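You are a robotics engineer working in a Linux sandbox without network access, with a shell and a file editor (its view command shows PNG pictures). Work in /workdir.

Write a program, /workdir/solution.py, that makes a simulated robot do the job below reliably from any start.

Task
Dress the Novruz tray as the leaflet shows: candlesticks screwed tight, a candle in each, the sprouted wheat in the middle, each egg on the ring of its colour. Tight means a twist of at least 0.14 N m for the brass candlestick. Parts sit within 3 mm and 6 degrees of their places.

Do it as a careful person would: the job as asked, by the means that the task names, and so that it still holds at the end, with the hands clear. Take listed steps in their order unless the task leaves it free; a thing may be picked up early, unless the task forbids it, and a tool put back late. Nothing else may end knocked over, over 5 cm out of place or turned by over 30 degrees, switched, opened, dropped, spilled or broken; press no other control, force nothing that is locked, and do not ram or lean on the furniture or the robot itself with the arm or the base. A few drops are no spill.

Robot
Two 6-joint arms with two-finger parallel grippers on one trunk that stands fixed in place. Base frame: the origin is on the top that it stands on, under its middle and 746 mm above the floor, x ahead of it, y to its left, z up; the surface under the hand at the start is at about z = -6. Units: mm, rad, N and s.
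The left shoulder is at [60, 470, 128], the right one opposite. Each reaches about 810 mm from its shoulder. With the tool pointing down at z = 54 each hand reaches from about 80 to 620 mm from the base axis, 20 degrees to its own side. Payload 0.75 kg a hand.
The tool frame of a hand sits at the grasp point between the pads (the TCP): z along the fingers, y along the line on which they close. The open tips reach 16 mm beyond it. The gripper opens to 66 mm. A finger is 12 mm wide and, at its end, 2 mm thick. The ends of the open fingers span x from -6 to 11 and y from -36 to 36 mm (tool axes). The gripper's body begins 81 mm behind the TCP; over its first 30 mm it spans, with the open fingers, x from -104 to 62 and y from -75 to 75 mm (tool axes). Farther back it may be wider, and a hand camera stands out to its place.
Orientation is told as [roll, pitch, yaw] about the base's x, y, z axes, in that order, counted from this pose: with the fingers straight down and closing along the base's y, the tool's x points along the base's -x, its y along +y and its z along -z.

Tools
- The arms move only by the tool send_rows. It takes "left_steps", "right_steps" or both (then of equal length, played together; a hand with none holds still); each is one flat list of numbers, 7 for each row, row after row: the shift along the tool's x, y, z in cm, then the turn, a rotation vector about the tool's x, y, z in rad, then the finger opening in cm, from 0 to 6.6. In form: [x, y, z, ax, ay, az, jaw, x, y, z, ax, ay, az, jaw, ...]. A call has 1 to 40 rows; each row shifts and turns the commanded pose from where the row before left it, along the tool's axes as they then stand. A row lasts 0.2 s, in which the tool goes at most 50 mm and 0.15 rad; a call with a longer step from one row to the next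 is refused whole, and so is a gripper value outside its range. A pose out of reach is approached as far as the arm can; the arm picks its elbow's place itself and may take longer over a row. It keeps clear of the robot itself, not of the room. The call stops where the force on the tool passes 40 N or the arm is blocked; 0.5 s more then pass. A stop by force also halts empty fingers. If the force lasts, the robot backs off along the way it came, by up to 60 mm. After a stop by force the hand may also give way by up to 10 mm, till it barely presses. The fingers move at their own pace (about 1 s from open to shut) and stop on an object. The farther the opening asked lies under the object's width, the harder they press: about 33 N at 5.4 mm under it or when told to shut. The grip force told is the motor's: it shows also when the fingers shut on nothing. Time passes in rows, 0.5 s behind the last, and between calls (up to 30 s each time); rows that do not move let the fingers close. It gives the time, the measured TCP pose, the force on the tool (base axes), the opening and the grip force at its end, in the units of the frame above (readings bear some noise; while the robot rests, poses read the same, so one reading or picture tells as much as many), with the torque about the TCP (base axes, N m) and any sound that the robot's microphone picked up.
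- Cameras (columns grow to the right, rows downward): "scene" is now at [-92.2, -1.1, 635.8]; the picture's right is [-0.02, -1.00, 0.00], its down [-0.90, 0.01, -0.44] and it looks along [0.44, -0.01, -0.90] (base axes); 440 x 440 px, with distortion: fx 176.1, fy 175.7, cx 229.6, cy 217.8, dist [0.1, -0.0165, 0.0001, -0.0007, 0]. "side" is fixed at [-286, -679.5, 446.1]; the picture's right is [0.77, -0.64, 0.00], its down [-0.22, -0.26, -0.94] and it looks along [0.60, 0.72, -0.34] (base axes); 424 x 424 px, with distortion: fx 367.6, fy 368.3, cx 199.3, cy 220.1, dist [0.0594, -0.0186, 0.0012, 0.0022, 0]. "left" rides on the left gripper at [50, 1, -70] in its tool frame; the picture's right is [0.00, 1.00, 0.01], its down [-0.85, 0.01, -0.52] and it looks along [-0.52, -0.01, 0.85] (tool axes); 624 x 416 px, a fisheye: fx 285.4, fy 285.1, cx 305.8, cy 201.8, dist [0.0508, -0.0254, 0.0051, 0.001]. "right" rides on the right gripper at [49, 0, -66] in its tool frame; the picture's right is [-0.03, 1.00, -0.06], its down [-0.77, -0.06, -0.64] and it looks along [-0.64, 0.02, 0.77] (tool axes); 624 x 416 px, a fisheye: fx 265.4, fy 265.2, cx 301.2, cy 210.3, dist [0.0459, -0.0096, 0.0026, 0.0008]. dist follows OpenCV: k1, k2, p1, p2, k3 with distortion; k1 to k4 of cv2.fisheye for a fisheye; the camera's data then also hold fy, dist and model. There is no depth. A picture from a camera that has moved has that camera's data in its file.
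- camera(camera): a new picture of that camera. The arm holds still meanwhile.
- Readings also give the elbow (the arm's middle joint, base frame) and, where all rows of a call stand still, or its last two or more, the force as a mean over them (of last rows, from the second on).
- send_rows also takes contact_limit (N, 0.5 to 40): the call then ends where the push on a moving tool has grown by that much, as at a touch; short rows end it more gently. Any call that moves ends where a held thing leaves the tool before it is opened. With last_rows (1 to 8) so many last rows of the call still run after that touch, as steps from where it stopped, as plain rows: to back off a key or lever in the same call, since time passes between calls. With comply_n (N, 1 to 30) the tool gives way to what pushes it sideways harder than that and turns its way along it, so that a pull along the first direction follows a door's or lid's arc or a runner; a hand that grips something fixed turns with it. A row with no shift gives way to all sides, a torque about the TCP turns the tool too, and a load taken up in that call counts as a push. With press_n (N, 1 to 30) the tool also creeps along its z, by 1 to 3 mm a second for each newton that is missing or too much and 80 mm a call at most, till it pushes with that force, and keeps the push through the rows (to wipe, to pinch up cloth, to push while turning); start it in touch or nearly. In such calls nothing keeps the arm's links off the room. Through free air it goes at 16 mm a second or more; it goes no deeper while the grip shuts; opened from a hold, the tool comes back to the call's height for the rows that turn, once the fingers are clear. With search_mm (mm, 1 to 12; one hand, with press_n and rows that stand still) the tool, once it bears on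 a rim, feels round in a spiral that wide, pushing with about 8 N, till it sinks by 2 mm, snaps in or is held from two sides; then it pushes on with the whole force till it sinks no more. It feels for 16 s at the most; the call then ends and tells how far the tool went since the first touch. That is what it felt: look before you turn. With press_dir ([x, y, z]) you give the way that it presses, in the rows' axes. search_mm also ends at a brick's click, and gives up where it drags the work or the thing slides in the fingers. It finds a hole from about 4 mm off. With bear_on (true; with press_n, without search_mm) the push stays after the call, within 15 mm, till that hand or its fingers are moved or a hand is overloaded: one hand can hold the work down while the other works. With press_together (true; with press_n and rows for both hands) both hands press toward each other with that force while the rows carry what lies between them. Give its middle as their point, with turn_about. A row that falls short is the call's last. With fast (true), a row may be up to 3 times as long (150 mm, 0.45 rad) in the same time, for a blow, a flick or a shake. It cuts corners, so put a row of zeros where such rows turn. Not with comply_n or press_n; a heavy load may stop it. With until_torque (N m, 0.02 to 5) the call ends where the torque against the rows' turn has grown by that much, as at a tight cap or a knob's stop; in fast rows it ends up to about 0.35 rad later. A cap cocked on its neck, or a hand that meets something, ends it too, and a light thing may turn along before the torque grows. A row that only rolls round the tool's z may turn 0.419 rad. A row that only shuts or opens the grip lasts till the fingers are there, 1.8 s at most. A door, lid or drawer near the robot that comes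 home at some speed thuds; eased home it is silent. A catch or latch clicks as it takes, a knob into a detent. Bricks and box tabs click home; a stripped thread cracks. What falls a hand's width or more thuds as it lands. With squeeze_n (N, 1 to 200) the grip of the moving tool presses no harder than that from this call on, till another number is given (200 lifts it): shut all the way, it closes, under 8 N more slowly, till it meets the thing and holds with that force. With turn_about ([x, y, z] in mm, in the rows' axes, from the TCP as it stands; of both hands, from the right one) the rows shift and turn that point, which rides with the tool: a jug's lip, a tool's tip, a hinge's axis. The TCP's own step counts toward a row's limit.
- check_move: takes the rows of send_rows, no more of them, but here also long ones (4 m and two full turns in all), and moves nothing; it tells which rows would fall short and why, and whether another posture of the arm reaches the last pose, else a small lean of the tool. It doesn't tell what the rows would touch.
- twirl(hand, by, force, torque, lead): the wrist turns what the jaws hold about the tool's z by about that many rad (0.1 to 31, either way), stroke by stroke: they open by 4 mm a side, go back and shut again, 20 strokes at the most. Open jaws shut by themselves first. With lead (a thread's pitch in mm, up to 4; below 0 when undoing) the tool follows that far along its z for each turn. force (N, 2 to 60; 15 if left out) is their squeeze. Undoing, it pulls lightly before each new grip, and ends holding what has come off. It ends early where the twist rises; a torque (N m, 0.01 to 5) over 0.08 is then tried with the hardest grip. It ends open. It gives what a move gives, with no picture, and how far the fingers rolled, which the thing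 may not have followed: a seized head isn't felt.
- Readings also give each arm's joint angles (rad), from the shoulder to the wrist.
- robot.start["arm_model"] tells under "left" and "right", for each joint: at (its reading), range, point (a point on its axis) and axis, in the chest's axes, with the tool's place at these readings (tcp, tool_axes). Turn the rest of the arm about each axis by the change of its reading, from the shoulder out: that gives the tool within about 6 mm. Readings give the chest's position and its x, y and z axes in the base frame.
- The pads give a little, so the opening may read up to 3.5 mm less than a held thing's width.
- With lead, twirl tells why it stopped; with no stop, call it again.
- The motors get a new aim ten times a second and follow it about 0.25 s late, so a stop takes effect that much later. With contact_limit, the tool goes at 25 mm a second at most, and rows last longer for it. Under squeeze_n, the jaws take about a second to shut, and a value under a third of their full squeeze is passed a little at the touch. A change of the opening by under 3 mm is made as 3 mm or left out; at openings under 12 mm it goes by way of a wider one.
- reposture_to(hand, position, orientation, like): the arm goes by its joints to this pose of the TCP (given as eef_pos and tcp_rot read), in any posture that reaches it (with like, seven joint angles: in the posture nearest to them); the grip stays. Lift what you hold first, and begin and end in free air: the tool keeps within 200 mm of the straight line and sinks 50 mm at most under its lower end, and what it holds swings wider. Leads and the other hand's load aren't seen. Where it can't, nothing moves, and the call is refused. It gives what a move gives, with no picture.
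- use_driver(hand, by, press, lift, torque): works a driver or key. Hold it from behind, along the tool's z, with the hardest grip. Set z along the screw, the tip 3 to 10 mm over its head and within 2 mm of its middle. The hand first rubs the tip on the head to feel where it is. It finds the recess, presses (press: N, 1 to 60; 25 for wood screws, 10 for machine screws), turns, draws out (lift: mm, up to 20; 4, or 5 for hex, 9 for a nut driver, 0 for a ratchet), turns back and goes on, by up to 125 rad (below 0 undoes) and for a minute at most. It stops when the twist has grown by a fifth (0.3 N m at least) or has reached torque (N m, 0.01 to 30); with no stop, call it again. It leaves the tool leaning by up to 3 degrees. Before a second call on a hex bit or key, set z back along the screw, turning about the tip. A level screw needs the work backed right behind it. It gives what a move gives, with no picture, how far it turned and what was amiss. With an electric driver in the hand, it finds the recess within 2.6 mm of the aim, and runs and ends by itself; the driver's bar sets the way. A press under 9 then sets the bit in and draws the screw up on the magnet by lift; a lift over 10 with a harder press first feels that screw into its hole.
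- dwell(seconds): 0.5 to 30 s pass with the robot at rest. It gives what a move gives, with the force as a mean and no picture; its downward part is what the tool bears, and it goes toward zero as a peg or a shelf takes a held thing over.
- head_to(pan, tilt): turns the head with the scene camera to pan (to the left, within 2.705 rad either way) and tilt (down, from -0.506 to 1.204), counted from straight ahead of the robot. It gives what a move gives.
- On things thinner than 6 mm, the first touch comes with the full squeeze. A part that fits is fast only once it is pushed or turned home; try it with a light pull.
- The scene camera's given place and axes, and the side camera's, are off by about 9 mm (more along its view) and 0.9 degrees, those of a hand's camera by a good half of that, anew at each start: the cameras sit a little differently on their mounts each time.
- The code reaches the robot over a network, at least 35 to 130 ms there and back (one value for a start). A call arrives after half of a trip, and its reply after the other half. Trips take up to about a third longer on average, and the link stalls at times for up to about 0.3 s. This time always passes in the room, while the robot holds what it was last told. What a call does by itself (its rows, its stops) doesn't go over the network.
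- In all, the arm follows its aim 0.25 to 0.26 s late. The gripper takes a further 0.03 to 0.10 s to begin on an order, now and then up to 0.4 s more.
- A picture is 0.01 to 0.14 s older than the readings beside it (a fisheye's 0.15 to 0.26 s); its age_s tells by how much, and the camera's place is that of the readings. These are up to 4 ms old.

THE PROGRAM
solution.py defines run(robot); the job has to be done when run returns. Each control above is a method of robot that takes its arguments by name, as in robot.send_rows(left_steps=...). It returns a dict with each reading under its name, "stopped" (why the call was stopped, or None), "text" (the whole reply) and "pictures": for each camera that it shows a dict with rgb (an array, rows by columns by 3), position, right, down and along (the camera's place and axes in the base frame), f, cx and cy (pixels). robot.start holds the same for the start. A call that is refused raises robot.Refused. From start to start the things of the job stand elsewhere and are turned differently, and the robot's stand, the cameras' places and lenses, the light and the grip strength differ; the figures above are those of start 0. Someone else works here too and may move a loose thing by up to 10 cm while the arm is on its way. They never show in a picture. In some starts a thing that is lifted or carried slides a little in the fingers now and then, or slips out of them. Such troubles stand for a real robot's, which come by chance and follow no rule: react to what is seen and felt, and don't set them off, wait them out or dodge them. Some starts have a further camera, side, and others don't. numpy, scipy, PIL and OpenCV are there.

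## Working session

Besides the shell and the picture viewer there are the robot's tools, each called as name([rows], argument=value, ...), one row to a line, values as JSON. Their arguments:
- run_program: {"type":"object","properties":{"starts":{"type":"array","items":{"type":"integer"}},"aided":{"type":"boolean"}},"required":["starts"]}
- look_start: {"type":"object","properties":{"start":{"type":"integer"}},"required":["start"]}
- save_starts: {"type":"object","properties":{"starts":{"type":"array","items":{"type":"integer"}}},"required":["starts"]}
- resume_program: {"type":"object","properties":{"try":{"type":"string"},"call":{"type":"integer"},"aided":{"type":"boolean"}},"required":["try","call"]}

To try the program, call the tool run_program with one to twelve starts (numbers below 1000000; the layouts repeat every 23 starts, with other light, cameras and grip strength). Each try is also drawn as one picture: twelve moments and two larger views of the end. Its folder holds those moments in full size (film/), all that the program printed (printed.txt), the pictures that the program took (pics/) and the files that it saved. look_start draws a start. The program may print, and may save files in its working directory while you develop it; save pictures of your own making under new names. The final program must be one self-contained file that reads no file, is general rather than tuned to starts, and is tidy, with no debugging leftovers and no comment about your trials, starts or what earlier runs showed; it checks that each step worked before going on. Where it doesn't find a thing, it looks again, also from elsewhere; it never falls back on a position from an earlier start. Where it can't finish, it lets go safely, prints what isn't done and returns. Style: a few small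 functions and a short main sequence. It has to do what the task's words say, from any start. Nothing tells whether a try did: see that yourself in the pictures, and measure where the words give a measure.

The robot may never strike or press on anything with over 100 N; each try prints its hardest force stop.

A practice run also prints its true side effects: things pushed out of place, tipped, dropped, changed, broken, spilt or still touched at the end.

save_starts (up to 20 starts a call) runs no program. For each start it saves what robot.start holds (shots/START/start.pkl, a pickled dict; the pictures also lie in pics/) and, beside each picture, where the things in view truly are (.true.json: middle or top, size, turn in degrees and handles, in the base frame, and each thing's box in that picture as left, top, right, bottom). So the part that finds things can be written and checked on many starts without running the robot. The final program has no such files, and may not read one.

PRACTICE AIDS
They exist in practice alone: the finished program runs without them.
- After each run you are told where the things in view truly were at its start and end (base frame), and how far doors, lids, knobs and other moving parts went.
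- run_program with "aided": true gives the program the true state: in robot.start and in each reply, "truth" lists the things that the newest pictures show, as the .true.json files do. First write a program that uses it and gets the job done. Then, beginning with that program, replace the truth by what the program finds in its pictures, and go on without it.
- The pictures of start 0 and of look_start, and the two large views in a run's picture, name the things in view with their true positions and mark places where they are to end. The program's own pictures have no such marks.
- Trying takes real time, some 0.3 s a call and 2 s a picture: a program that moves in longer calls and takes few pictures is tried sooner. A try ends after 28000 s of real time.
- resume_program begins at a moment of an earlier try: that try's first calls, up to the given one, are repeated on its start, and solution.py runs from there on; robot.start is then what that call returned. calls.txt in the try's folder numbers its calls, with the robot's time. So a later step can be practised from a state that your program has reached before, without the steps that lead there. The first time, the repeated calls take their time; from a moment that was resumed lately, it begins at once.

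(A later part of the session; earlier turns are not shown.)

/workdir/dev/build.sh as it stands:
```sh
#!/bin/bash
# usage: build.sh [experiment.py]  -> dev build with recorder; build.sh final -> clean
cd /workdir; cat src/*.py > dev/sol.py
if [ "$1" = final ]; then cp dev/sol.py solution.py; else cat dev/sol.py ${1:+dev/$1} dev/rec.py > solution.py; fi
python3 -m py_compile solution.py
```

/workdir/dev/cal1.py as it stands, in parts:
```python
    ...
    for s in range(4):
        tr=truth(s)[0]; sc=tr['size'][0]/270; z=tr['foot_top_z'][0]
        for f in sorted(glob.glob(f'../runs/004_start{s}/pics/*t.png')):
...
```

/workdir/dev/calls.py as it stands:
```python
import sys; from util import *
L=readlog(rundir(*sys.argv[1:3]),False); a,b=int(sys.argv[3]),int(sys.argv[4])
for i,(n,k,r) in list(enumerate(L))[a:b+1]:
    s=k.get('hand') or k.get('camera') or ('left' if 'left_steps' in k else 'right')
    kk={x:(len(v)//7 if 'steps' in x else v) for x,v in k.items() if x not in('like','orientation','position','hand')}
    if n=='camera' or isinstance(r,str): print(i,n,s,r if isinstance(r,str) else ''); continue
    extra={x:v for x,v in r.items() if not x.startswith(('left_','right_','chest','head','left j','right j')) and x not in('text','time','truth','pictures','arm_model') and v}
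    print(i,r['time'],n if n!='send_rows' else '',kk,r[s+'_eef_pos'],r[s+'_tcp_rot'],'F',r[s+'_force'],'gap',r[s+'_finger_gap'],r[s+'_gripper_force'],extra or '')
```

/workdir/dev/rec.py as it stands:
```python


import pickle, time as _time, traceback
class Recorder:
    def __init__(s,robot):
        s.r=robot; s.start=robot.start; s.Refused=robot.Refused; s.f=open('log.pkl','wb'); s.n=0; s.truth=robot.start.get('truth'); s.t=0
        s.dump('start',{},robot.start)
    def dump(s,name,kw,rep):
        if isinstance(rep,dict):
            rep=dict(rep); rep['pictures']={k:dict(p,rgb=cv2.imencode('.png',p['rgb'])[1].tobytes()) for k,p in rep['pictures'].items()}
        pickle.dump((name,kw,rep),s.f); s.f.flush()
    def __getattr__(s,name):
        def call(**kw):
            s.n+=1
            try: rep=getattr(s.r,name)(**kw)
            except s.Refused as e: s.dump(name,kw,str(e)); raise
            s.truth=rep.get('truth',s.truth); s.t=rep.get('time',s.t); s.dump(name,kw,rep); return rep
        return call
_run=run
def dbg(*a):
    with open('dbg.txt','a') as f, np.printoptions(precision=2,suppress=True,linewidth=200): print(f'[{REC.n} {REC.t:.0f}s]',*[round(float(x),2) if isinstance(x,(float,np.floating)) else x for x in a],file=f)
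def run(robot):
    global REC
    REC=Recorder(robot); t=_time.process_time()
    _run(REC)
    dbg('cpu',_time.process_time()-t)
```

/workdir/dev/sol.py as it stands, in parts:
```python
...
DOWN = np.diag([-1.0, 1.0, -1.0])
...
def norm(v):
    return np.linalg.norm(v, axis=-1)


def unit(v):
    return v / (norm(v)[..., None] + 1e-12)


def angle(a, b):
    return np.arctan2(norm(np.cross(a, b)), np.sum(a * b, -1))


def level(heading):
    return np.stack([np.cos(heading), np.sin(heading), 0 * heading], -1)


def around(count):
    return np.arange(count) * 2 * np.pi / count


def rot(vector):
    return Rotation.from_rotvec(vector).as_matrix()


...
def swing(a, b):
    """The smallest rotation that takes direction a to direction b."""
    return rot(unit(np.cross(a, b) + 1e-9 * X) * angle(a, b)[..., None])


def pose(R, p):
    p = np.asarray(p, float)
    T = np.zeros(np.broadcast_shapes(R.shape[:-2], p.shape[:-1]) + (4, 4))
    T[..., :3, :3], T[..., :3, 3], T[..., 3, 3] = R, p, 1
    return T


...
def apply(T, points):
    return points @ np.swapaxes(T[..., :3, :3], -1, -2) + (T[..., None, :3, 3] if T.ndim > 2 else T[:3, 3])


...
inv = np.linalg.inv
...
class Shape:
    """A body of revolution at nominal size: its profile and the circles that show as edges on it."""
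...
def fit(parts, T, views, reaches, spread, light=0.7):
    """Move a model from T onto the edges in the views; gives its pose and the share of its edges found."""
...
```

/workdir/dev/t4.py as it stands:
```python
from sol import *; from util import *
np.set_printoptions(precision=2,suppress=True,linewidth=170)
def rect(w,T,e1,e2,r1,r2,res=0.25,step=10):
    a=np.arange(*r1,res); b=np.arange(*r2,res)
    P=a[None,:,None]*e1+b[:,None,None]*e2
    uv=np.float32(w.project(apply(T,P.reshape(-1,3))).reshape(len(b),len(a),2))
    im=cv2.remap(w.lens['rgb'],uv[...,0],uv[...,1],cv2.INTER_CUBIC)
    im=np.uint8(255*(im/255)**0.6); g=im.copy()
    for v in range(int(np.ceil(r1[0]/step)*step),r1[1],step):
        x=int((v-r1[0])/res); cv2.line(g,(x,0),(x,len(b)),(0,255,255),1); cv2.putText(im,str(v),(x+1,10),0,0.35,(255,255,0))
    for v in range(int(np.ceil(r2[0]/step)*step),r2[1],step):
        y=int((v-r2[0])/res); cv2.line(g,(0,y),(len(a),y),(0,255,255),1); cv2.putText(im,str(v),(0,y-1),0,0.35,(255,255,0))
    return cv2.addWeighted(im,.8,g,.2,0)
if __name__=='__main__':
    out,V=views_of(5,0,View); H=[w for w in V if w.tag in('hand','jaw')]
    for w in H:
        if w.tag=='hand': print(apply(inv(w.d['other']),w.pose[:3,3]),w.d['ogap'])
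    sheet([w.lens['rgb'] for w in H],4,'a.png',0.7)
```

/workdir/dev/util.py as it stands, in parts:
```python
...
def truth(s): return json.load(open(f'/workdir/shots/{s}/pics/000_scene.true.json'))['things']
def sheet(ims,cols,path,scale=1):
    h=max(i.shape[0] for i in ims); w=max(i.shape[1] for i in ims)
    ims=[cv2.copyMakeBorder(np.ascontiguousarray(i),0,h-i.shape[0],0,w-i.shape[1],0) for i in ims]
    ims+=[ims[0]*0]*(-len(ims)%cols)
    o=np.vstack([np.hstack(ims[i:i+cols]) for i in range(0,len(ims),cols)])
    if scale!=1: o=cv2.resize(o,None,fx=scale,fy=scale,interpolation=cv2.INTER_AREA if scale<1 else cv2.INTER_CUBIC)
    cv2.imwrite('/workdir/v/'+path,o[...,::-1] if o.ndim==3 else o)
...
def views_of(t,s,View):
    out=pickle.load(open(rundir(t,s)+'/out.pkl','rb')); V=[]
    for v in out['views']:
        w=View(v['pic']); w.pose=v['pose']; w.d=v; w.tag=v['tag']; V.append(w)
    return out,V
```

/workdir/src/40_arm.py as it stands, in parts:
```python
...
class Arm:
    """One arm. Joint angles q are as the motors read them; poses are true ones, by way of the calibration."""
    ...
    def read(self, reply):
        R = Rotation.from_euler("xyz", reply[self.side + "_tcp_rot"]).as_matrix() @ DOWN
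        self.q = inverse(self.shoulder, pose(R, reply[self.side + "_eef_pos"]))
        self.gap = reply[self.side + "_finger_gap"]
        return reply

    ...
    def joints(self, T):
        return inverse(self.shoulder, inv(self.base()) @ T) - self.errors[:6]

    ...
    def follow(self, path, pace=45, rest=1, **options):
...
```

View /workdir/v/a.png

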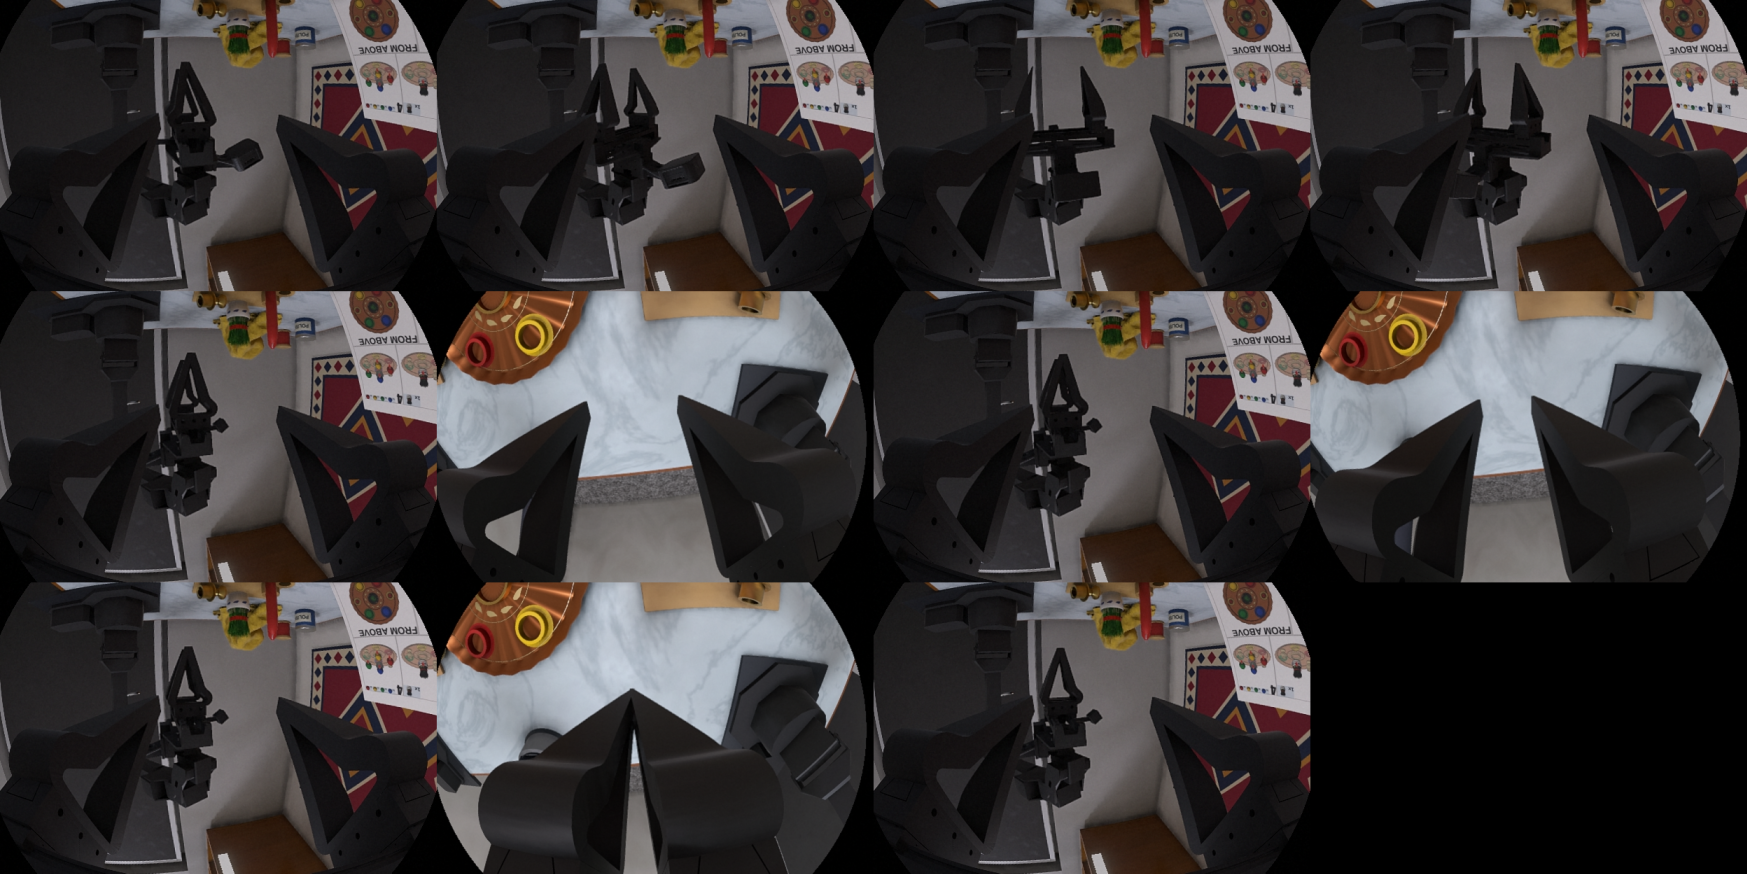

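```bash
cd /workdir/dev; cat > t5.py <<'E'
from t4 import *
out,V=views_of(5,0,View); H=[w for w in V if w.tag=='hand']
ims=[rect(H[0],H[0].d['other'],X,Z,(-130,90),(-240,30),0.33),rect(H[2],H[2].d['other'],Y,Z,(-100,100),(-240,30),0.33),rect(H[7],H[7].d['other'],X,Z,(-80,90),(-240,30),0.33)]
sheet(ims,3,'a.png')
E
python3 t5.py
```

```text
(no output)
```

View /workdir/v/a.png

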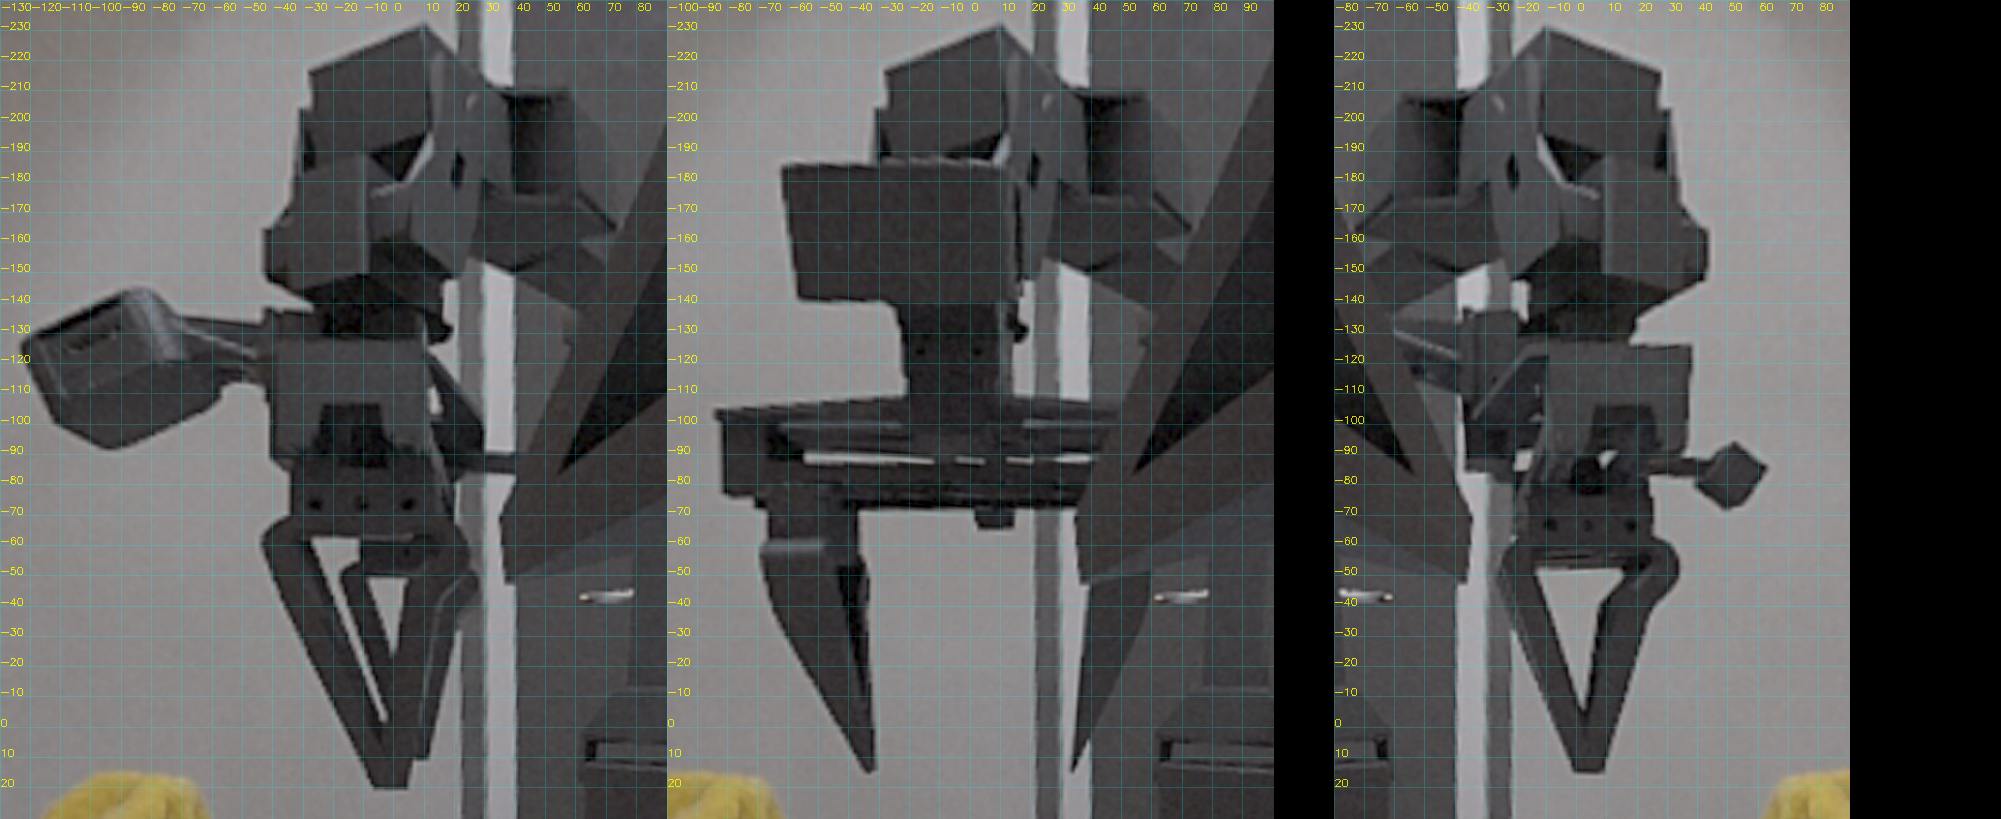

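```bash
cd /workdir
cd dev; cat > t6.py <<'E'
from t4 import *
def egg(k=0.12):
    t=np.linspace(np.pi,0,41); r=np.sin(t)*(1-k*np.cos(t)); return np.c_[22*r/r.max(),28*np.cos(t)]
def cent(p,h): return np.array(p,float)-[0,h/2]
SH={'egg':Shape(egg()),
'stick':Shape(cent([(0,0),(15,0),(15,3),(6,12),(6,14),(8.5,17.5),(6,21),(7,24),(15,30),(21,30),(21,32),(15,32),(15,55),(10.5,55),(10.5,35),(0,35)],55),cent([(15,0),(21,31),(15,55),(10.5,55)],55)),
'pot':Shape(cent([(0,0),(24,0),(25,14),(28,22),(28,42),(22,42),(20,60),(26,95),(0,95)],100),cent([(24,0),(28,42)],100))}
def brute(sh,c,s,views,tilt):
    res=[]
    for h in around(24) if tilt else [0.]:
        a=level(np.array(h))*np.sin(np.radians(tilt))+Z*np.cos(np.radians(tilt))
        res.append(fit([sh],pose(swing(Z,a)*s,c),views,(8,6,4,3,2,2),(10,10,1e-3,8,8,8),0.4))
    return max(res,key=lambda r:r[1])
def side(w,T,hw,hh,res):
    e=apply(inv(T),w.pose[:3,3]); return rect(w,T,unit(np.cross(Z,e)),Z,(-hw,hw),(-hh,hh),res,5),abs(unit(e)[2])
if __name__=='__main__':
  F=[]
  for s in (0,4,22):
    out,V=views_of(5,s,View); sc=norm(out['tray'][:3,0]); tr=truth(s)[0]
    G=pose(out['tray'][:3,:3]/sc,out['tray'][:3,3])@inv(pose(rot(Z*np.radians(tr['yaw'])),[*tr['centre'][:2],tr['foot_top_z'][0]]))
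    for t in truth(s):
        k=[k for k in SH if k in t['name'] and 'stand' not in t['name']]
        if not k: continue
        c=apply(G,np.array(t['centre'])); vs=[w for w in V if w.tag==t['name'] and norm((w.pose[:3,3]-c)[:2])<105]
        if not vs: continue
        T,sup=brute(SH[k[0]],c,sc,vs,t['tilt']); print(s,t['name'],round(sup,2),T[:3,3]-c,np.degrees(angle(T[:3,2],Z)).round(1),t['tilt'])
        F.append((s,k[0],T,[V.index(w) for w in vs]))
  pickle.dump(F,open('t6.pkl','wb'))
E
python3 t6.py; cat > t7.py <<'E'
from t6 import *
F=pickle.load(open('t6.pkl','rb')); VV={s:views_of(5,s,View)[1] for s in (0,4,22)}; ims=[]
for k,hw,hh in (('egg',28,33),('stick',28,33),('pot',42,56)):
    L=[side(VV[s][i],T,hw,hh,hh/330) for s,kk,T,I in F if kk==k for i in I]; L.sort(key=lambda a:a[1]); print([round(a[1],2) for a in L[:2]]); ims+=[a[0] for a in L[:2]]
sheet(ims[::2]+ims[1::2],3,'a.png')
E
python3 t7.py
```

```text
0 green dyed egg 0.96 [ 1.77 -0.08  2.53] 79.8 84
0 blue dyed egg 0.97 [ 0.5  -0.11  1.98] 82.4 84
0 yellow dyed egg 0.92 [0.53 0.27 0.56] 80.5 85
0 red dyed egg 0.87 [1.29 0.52 1.24] 81.0 84
0 pot of sprouted wheat 0.64 [ 1.57 -2.42  3.04] 2.1 0
0 brass candlestick 0.51 [ 0.18 -0.89 -0.08] 81.8 81
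0 brass candlestick 0.46 [-0.07  0.43  0.83] 81.6 81
4 green dyed egg 0.97 [-5.91 -0.07  0.71] 100.3 101
4 blue dyed egg 0.78 [-4.37  2.39  0.79] 5.1 0
4 yellow dyed egg 0.53 [-3.04  0.88 -0.07] 4.4 0
4 red dyed egg 0.93 [-3.36  2.24 -1.41] 82.1 84
4 pot of sprouted wheat 0.61 [ 1.43 -2.26 -1.43] 95.8 95
4 brass candlestick 0.55 [ 3.26 -0.42 -2.07] 78.5 78
4 brass candlestick 0.56 [3.38 0.14 1.04] 79.6 81
22 green dyed egg 0.88 [ 1.72  0.06 -0.1 ] 99.9 101
22 blue dyed egg 0.79 [ 2.02 -0.51  0.36] 93.7 101
22 yellow dyed egg 0.94 [ 1.48 -0.53  0.18] 94.7 101
22 red dyed egg 0.9 [ 1.18 -0.58 -1.06] 94.1 101
22 pot of sprouted wheat 0.65 [-2.74 -0.2  -0.9 ] 90.7 90
22 brass candlestick 0.51 [-2.09 -0.81 -0.72] 80.8 81
22 brass candlestick 0.49 [-1.12  0.17 -1.02] 79.5 81
[np.float64(0.01), np.float64(0.1)]
[np.float64(0.01), np.float64(0.03)]
[np.float64(0.02), np.float64(0.21)]
```

View /workdir/v/a.png

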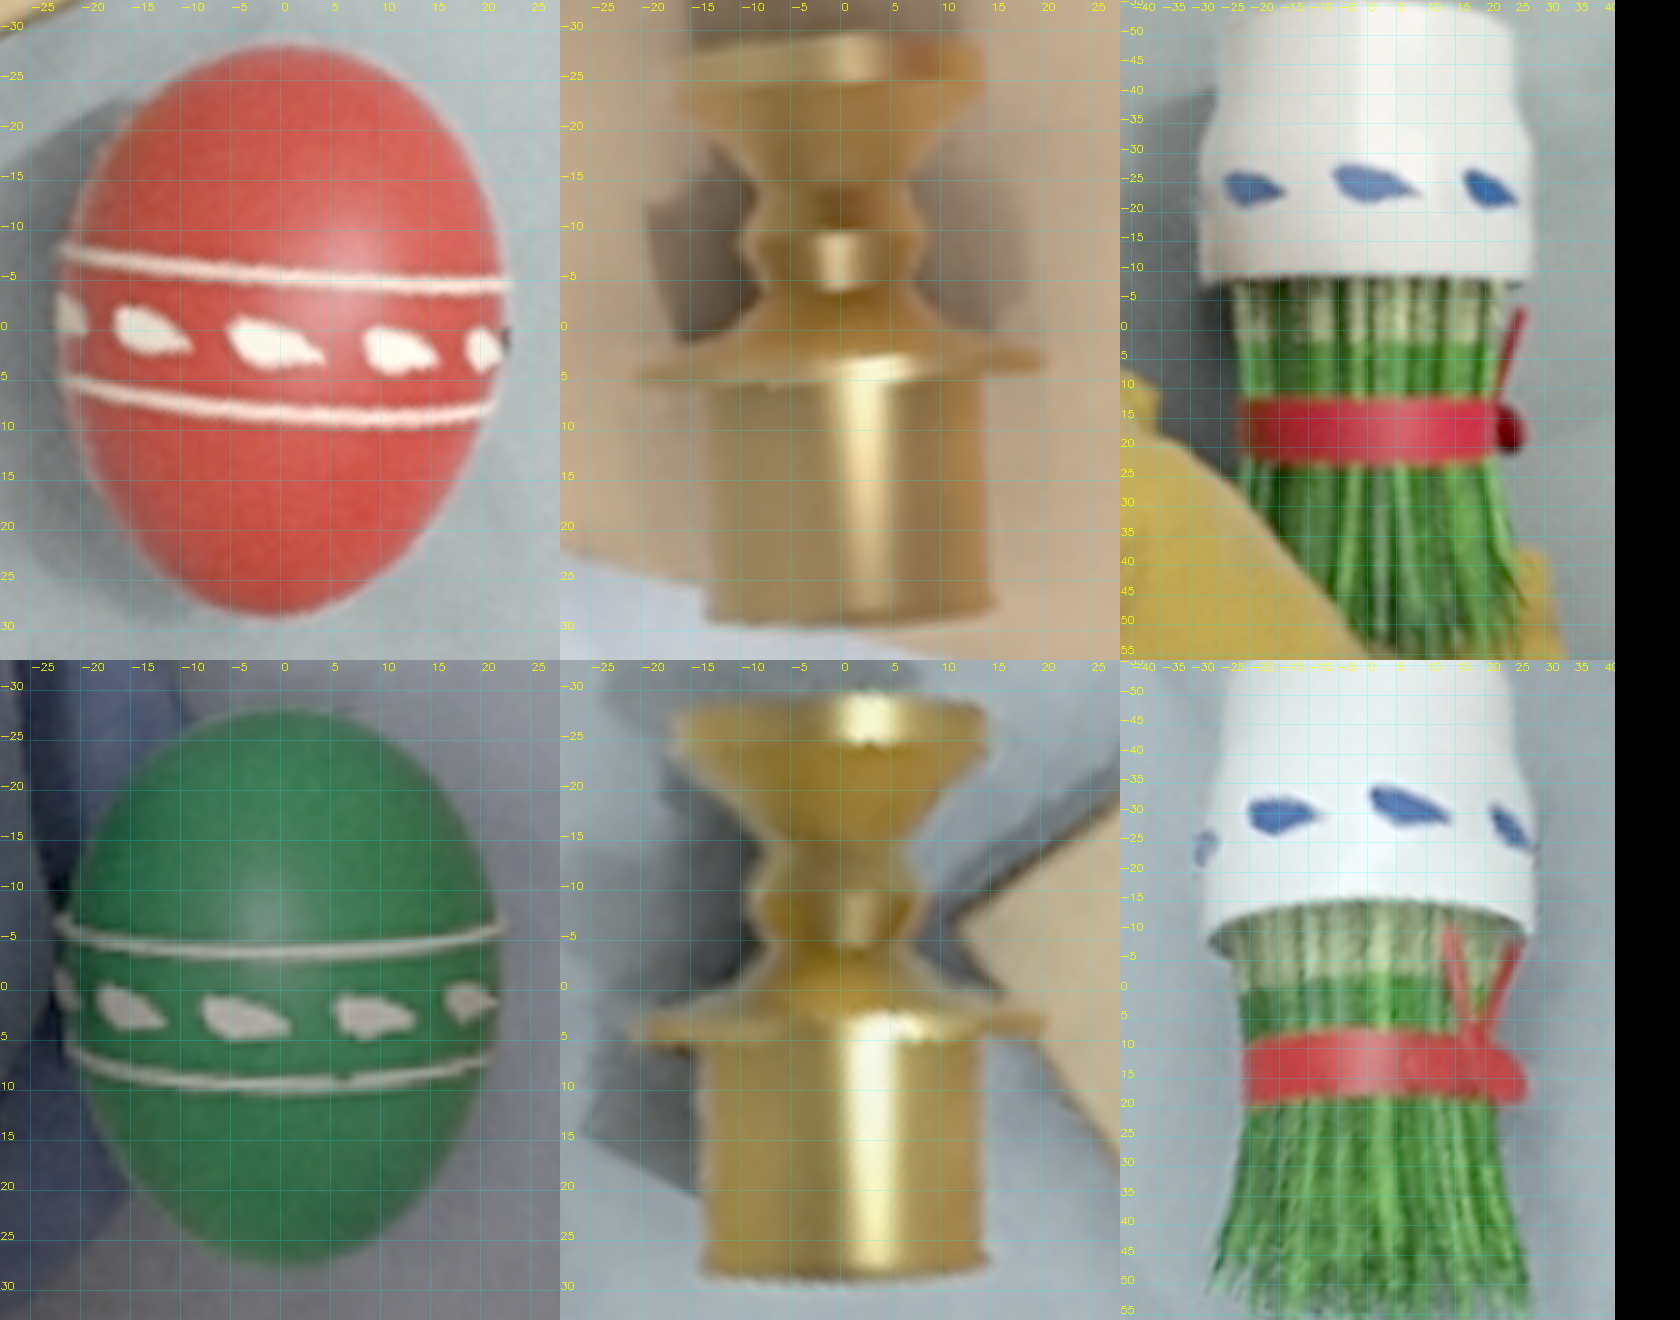

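```bash
cd /workdir; cat > dev/exp3.py <<'E'
def run(robot):
    a=Arm(robot,'right'); L=Arm(robot,'left'); rng=np.random.default_rng(0); D=[]
    L.follow([L.joints(pose(DOWN,[300,480,240]))])
    for T in [pose(rot(Z*1.)@DOWN,[250,-300,200]),pose(rot(Z*.5)@DOWN,[280,30,110]),pose(rot(Z*2.2)@rot(Y*-0.8)@DOWN,[240,30,100])]:
        robot.reposture_to(hand='right',position=(T[:3,3]*[1,1,0]+200*Z).tolist(),orientation=Rotation.from_matrix(T[:3,:3]@DOWN).as_euler('xyz').tolist()) if T[1,3]<0 else a.follow([a.joints(T)-[0,.2,0,0,0,0]])
        a.read(robot.reposture_to(hand='right',position=T[:3,3].tolist(),orientation=Rotation.from_matrix(T[:3,:3]@DOWN).as_euler('xyz').tolist())); a.aim=q0=a.joints(T)
        dbg('sync',(a.aim-a.q)*1000)
        for k in range(2): a.read(robot.dwell(seconds=.5)); dbg('dwell',(a.aim-a.q)*1000)
        for d in [30,30,5,5,-4,-4,-4,-4,-4,-4,-4,-10,-40,-30,-3,-3,4,4,4,4,4,4,10]:
            a.follow([a.aim+d/1000*np.array([1,1,-1,2,1,1])],rest=0); dbg(d,((a.aim-a.q)*1000).round(1),((a.q-q0)*1000).round(1))
E
dev/build.sh exp3.py
```

```text
(no output)
```

run_program(starts=[4])

```text
start 4: the program ran to its end; ended at 72 s after 82 calls; force stops 0; side effects: none; picture: runs/006_start4/film.png
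truly, at the start (base frame, mm): copper novruz tray middle [227.0, 12.0, 8.0], turned 163.0 degrees; green dyed egg middle [238.0, 382.0, 18.0], turned 157.0 degrees; blue dyed egg middle [373.0, 336.0, 35.0], turned -174.0 degrees; yellow dyed egg middle [298.0, 260.0, 35.0], turned 12.0 degrees; red dyed egg middle [359.0, 224.0, 27.0], turned 154.0 degrees; red novruz candle middle [321.0, -192.0, 65.0], turned 106.0 degrees; red novruz candle middle [313.0, -248.0, 65.0], turned -34.0 degrees; pot of sprouted wheat middle [61.0, -254.0, 23.0], turned 67.0 degrees; brass candlestick middle [234.0, -314.0, 25.0], turned 161.0 degrees; brass candlestick middle [333.0, -349.0, 17.0], turned 26.0 degrees; leaflet middle [516.0, -78.0, 131.0], turned -89.0 degrees; candle board middle [257.0, -234.0, 14.0], turned -99.0 degrees; egg stand middle [336.0, 298.0, 8.0], turned -90.0 degrees; yellow t-shirt middle [311.0, -505.0, 34.0], its own corners (two of the hem, then the upper outer ends) [[324.0, -425.0, 0.0], [335.0, -503.0, 0.0], [212.0, -511.0, -1.0], [390.0, -453.0, 1.0]], the middle of its top edge [249.0, -591.0, 0.0], 17% lying open
truly, at the end (base frame, mm): copper novruz tray middle [227.0, 12.0, 8.0], turned 163.0 degrees; green dyed egg middle [238.0, 382.0, 18.0], turned 157.0 degrees; blue dyed egg middle [373.0, 336.0, 35.0], turned -174.0 degrees; yellow dyed egg middle [298.0, 260.0, 35.0], turned 12.0 degrees; red dyed egg middle [359.0, 224.0, 27.0], turned 154.0 degrees; red novruz candle middle [321.0, -192.0, 65.0], turned 106.0 degrees; red novruz candle middle [313.0, -248.0, 65.0], turned -34.0 degrees; pot of sprouted wheat middle [61.0, -254.0, 23.0], turned 67.0 degrees; brass candlestick middle [234.0, -314.0, 25.0], turned 161.0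 degrees; brass candlestick middle [333.0, -349.0, 17.0], turned 26.0 degrees; blue jeans middle [419.0, 547.0, 33.0], its own corners (two of the hem, then the upper outer ends) [[593.0, 583.0, 22.0], [455.0, 645.0, 24.0], [349.0, 655.0, 1.0], [392.0, 553.0, 5.0]], the middle of its top edge [336.0, 572.0, 0.0], 24% lying open; candle board middle [257.0, -234.0, 14.0], turned -99.0 degrees; leaflet middle [516.0, -78.0, 131.0], turned -89.0 degrees; egg stand middle [336.0, 298.0, 8.0], turned -90.0 degrees
```

```bash
cd /workdir; cut -d']' -f2- runs/006_start4/dbg.txt | tr -s ' '
```

```text
 sync [ -5.55 -17.87 0.17 -1.18 -4.41 -1.49]
 dwell [ -5.55 -17.87 0.17 -1.18 -4.41 -1.49]
 dwell [ -5.55 -17.87 0.17 -1.18 -4.41 -1.49]
 30 [ 9.5 -3.9 -17.8 4.7 -0.2 6.7] [ 20.5 33.9 -12.2 55.3 30.2 23.3]
 30 [ 4.8 -2.1 -17.1 9.6 0.7 1.7] [ 55.2 62.1 -42.9 110.4 59.3 58.3]
 5 [ 4.4 -3.6 -16.7 8.4 -0. 1.3] [ 60.6 68.6 -48.3 121.6 65. 63.7]
 5 [ 9.1 0.1 -21.3 2.3 4.6 7.1] [ 60.9 69.9 -48.7 137.7 65.4 62.9]
 -4 [ 5.6 -3.4 -17.1 -2.7 -0.2 1.2] [ 60.4 69.4 -48.9 134.7 66.2 64.8]
 -4 [ 0. -5.8 -14. 1.7 -0.4 -2.7] [ 62. 67.8 -48. 122.3 62.4 64.7]
 -4 [ -4.4 -11.3 -8.4 2.5 -1.4 -1.4] [ 62.4 69.3 -49.6 113.5 59.4 59.4]
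 -4 [ -6.3 -14.8 -5.6 -2.5 -4. -5.3] [ 60.3 68.8 -48.4 110.5 58. 59.3]
 -4 [ -7.3 -14. -2.8 -0.3 -0.9 -4.1] [ 57.3 64. -47.2 100.3 50.9 54.1]
 -4 [ -6.1 -18.4 0.9 -2.7 -5.4 -4.4] [ 52.1 64.4 -46.9 94.7 51.4 50.4]
 -4 [ -9. -17.6 -1. -0.4 -3.3 -5.4] [ 51. 59.6 -41. 84.4 45.3 47.4]
 -10 [ -6.7 -14.3 -2.5 -3.3 -2.2 -1.6] [ 38.7 46.3 -29.5 67.3 34.2 33.6]
 -40 [ -7.2 -14.4 1. -7.9 -4.8 -6.1] [-0.8 6.4 7. -8.1 -3.2 -1.9]
 -30 [ -6.7 -10.8 -1.7 -6.3 -5.3 -1.5] [-31.3 -27.2 39.7 -69.7 -32.7 -36.5]
 -3 [ -7.9 -11. -3.7 -1.3 -0.7 -6.4] [-33.1 -30. 44.7 -80.7 -40.3 -34.6]
 -3 [ -9.6 -12. -1.8 -4.5 -3.4 -6.5] [-34.4 -32. 45.8 -83.5 -40.6 -37.5]
 4 [-3.2 -7.7 -6. 3.4 0.8 -0.1] [-36.8 -32.3 46. -83.4 -40.8 -39.9]
 4 [ 1.5 -3.8 -10.4 1.8 2.1 3.9] [-37.5 -32.2 46.4 -73.8 -38.1 -39.9]
 4 [ 4.1 -4.5 -13.8 4. -1.3 6.7] [-36.1 -27.5 45.8 -68. -30.7 -38.7]
 4 [ 2.9 -0.2 -18.8 4.2 4.6 4.3] [-30.9 -27.8 46.8 -60.2 -32.6 -32.3]
 4 [ 5.7 -2.3 -18.9 2.5 1.5 6.6] [-29.7 -21.7 42.9 -50.5 -25.5 -30.6]
 4 [ 7.2 -0. -21. 4. 2.1 8.9] [-27.2 -20. 41. -44. -22.1 -28.9]
 10 [ 8.3 -2.4 -19.5 1.4 3.6 9.9] [-18.3 -7.6 29.5 -21.4 -13.6 -19.9]
 sync [ 3.93 -6.9 -20.98 -1.54 2.68 7.1 ]
 dwell [ 3.87 -8.59 -17.89 -1.54 1.28 7.04]
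 dwell [ 3.87 -8.59 -17.89 -1.54 1.28 7.04]
 30 [ 1.8 -11.7 -12.6 7.7 -2.5 5.3] [ 28.2 41.7 -17.4 52.3 32.5 24.7]
 30 [ 0.3 -13.7 -10.6 8.5 -1.9 0.1] [ 59.7 73.7 -49.4 111.5 61.9 59.9]
 5 [ 5.2 -12.8 -9.4 0.2 1. 5.2] [ 59.8 77.8 -55.6 129.8 64. 59.8]
 5 [ 3.6 -9.4 -13.4 6.8 4.8 1.4] [ 66.4 79.4 -56.6 133.2 65.2 68.6]
 -4 [ -0.9 -17.1 -6.6 -1.3 -5. -1.2] [ 66.9 83.1 -59.4 133.3 71. 67.2]
 -4 [ -5.1 -20.5 -4.1 -1.2 -3.2 -5.4] [ 67.1 82.5 -57.9 125.2 65.2 67.4]
 -4 [ -6.8 -24. -0.8 -4.1 -4.9 -5.7] [ 64.8 82. -57.2 120.1 62.9 63.7]
 -4 [ -4.9 -29.1 5.8 -2.3 -10. -1.1] [ 58.9 83.1 -59.8 110.3 64. 55.1]
 -4 [ -4. -33. 2.3 -3.3 -3.4 -1.9] [ 54. 83. -52.3 103.3 53.4 51.9]
 -4 [ -7.5 -36.6 2.3 0.5 -8.6 -5.3] [ 53.5 82.6 -48.3 91.5 54.6 51.3]
 -4 [ -3.9 -34.7 -8.7 -2.3 2.4 1.4] [ 45.9 76.7 -33.3 86.3 39.6 40.6]
 -10 [ -2.8 -37.4 -5.9 -4.5 2.2 -5.8] [ 34.8 69.4 -26.1 68.5 29.8 37.8]
 -40 [ 1.2 -40.8 1.6 -8.6 -2.1 -1.7] [-9.2 32.8 6.4 -7.4 -5.9 -6.3]
 -30 [ -3.2 -41.1 5.6 -4.7 -4.2 -3.8] [-34.8 3.1 32.4 -71.3 -33.8 -34.2]
 -3 [ -4.9 -36.8 -3.1 -4.5 -0.8 -2.4] [-36.1 -4.2 44.1 -77.5 -40.2 -38.6]
 -3 [ -4.5 -39.4 -0.9 -6.9 -3.1 -1.2] [-39.5 -4.6 44.9 -81.1 -40.9 -42.8]
 4 [ -0.1 -34.2 -7.4 0.5 1.4 3.1] [-39.9 -5.8 47.4 -80.5 -41.4 -43.1]
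 4 [ 3.9 -30.2 -11.7 2.2 -3.3 6.1] [-39.9 -5.8 47.7 -74.2 -32.7 -42.1]
 4 [ 7.4 -26.2 -12.6 -0.9 -1. 8.4] [-39.4 -5.8 44.6 -63.1 -31. -40.4]
 4 [ 4.2 -22.8 -15.4 6.4 1. 2.3] [-32.2 -5.2 43.4 -62.4 -29. -30.3]
 4 [ 5.1 -17.5 -18.7 3.6 3.2 2. ] [-29.1 -6.5 42.7 -51.6 -27.2 -26. ]
 4 [ 5.6 -15. -20.5 3.5 7. 0.9] [-25.6 -5. 40.5 -43.5 -27. -20.9]
 10 [ 3.8 -8.8 -18.1 4.8 3.3 0.2] [-13.8 -1.2 28.1 -24.8 -13.3 -10.2]
 sync [-4.27 -5.03 -5.17 2.99 0.19 0.26]
 dwell [-4.07 -7.95 -5.54 2.79 0.91 2.01]
 dwell [-4.07 -7.95 -5.54 2.79 0.91 2.01]
 30 [ 5.1 -4.8 -19.8 10.6 5.9 6.5] [ 24.9 34.8 -10.2 49.4 24.1 23.5]
 30 [ 4.1 -2.9 -21.2 10.9 4.7 6.7] [ 55.9 62.9 -38.8 109.1 55.3 53.3]
 5 [ 6.6 -8.8 -15.7 10.8 -0. -1.2] [ 58.4 73.8 -49.3 119.2 65. 66.2]
 5 [ 5.3 -5.6 -20. 12.3 4.4 4.2] [ 64.7 75.6 -50. 127.7 65.6 65.8]
 -4 [ 0.6 -10.8 -14.8 0.3 5.4 1.1] [ 65.4 76.8 -51.2 131.7 60.6 64.9]
 -4 [ -3.2 -14.9 -11.1 1.5 1. -2.2] [ 65.2 76.9 -50.9 122.5 61. 64.2]
 -4 [ -6.4 -19.2 -6.6 8.2 -3.3 -1.8] [ 64.4 77.2 -51.4 107.8 61.3 59.8]
 -4 [ -6.6 -22.1 -3.7 2.4 -5.8 -6.8] [ 60.6 76.1 -50.3 105.6 59.8 60.8]
 -4 [ -5.6 -26. -3. 2.6 -0.2 -4.2] [ 55.6 76. -47. 97.4 50.2 54.2]
 -4 [ -5.2 -29.4 -2.1 5.2 -3. -5.7] [ 51.2 75.4 -43.9 86.8 49. 51.7]
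 -4 [ -4.9 -32.9 -2.9 -1.4 -0.5 -1.6] [ 46.9 74.9 -39.1 85.4 42.5 43.6]
 -10 [ -5.8 -36.1 2.2 1.7 -4.1 -7.9] [ 37.8 68.1 -34.2 62.3 36.1 39.9]
 -40 [ 1.3 -34.9 3. 3. -7. -5.6] [ -9.3 26.9 5. -19. -1. -2.4]
 -30 [ -3.1 -34.5 2.8 1.3 -4.7 -2. ] [-34.9 -3.5 35.2 -77.3 -33.3 -36. ]
 -3 [ -4.9 -36. 2.3 -0.1 -4.7 -3.5] [-36.1 -5. 38.7 -81.9 -36.3 -37.5]
 -3 [ -7.7 -34.4 -0.1 2.8 0.2 -7.2] [-36.3 -9.6 44.1 -90.8 -44.2 -36.8]
 4 [ -3.6 -28.4 -5.6 8.3 4.3 1.7] [-36.4 -11.6 45.6 -88.3 -44.3 -41.7]
 4 [ 0.5 -24.1 -10.2 7.1 2.5 -0.3] [-36.5 -11.9 46.2 -79.1 -38.5 -35.7]
 4 [ 4.6 -21. -13.2 12.6 0.9 2.7] [-36.6 -11. 45.2 -76.6 -32.9 -34.7]
 4 [ 8.6 -16.1 -18. 4.9 2.6 4.7] [-36.6 -11.9 46. -60.9 -30.6 -32.7]
 4 [ 6.8 -12. -11.2 10.6 -6. 2.1] [-30.8 -12. 35.2 -58.6 -18. -26.1]
 4 [ 7.9 -9.2 -12.7 8.5 -2. 5.9] [-27.9 -10.8 32.7 -48.5 -18. -25.9]
 10 [ 6.1 -3.8 -24. 6.8 7.8 10.6] [-16.1 -6.2 34. -26.8 -17.8 -20.6]
 cpu 0.29
```

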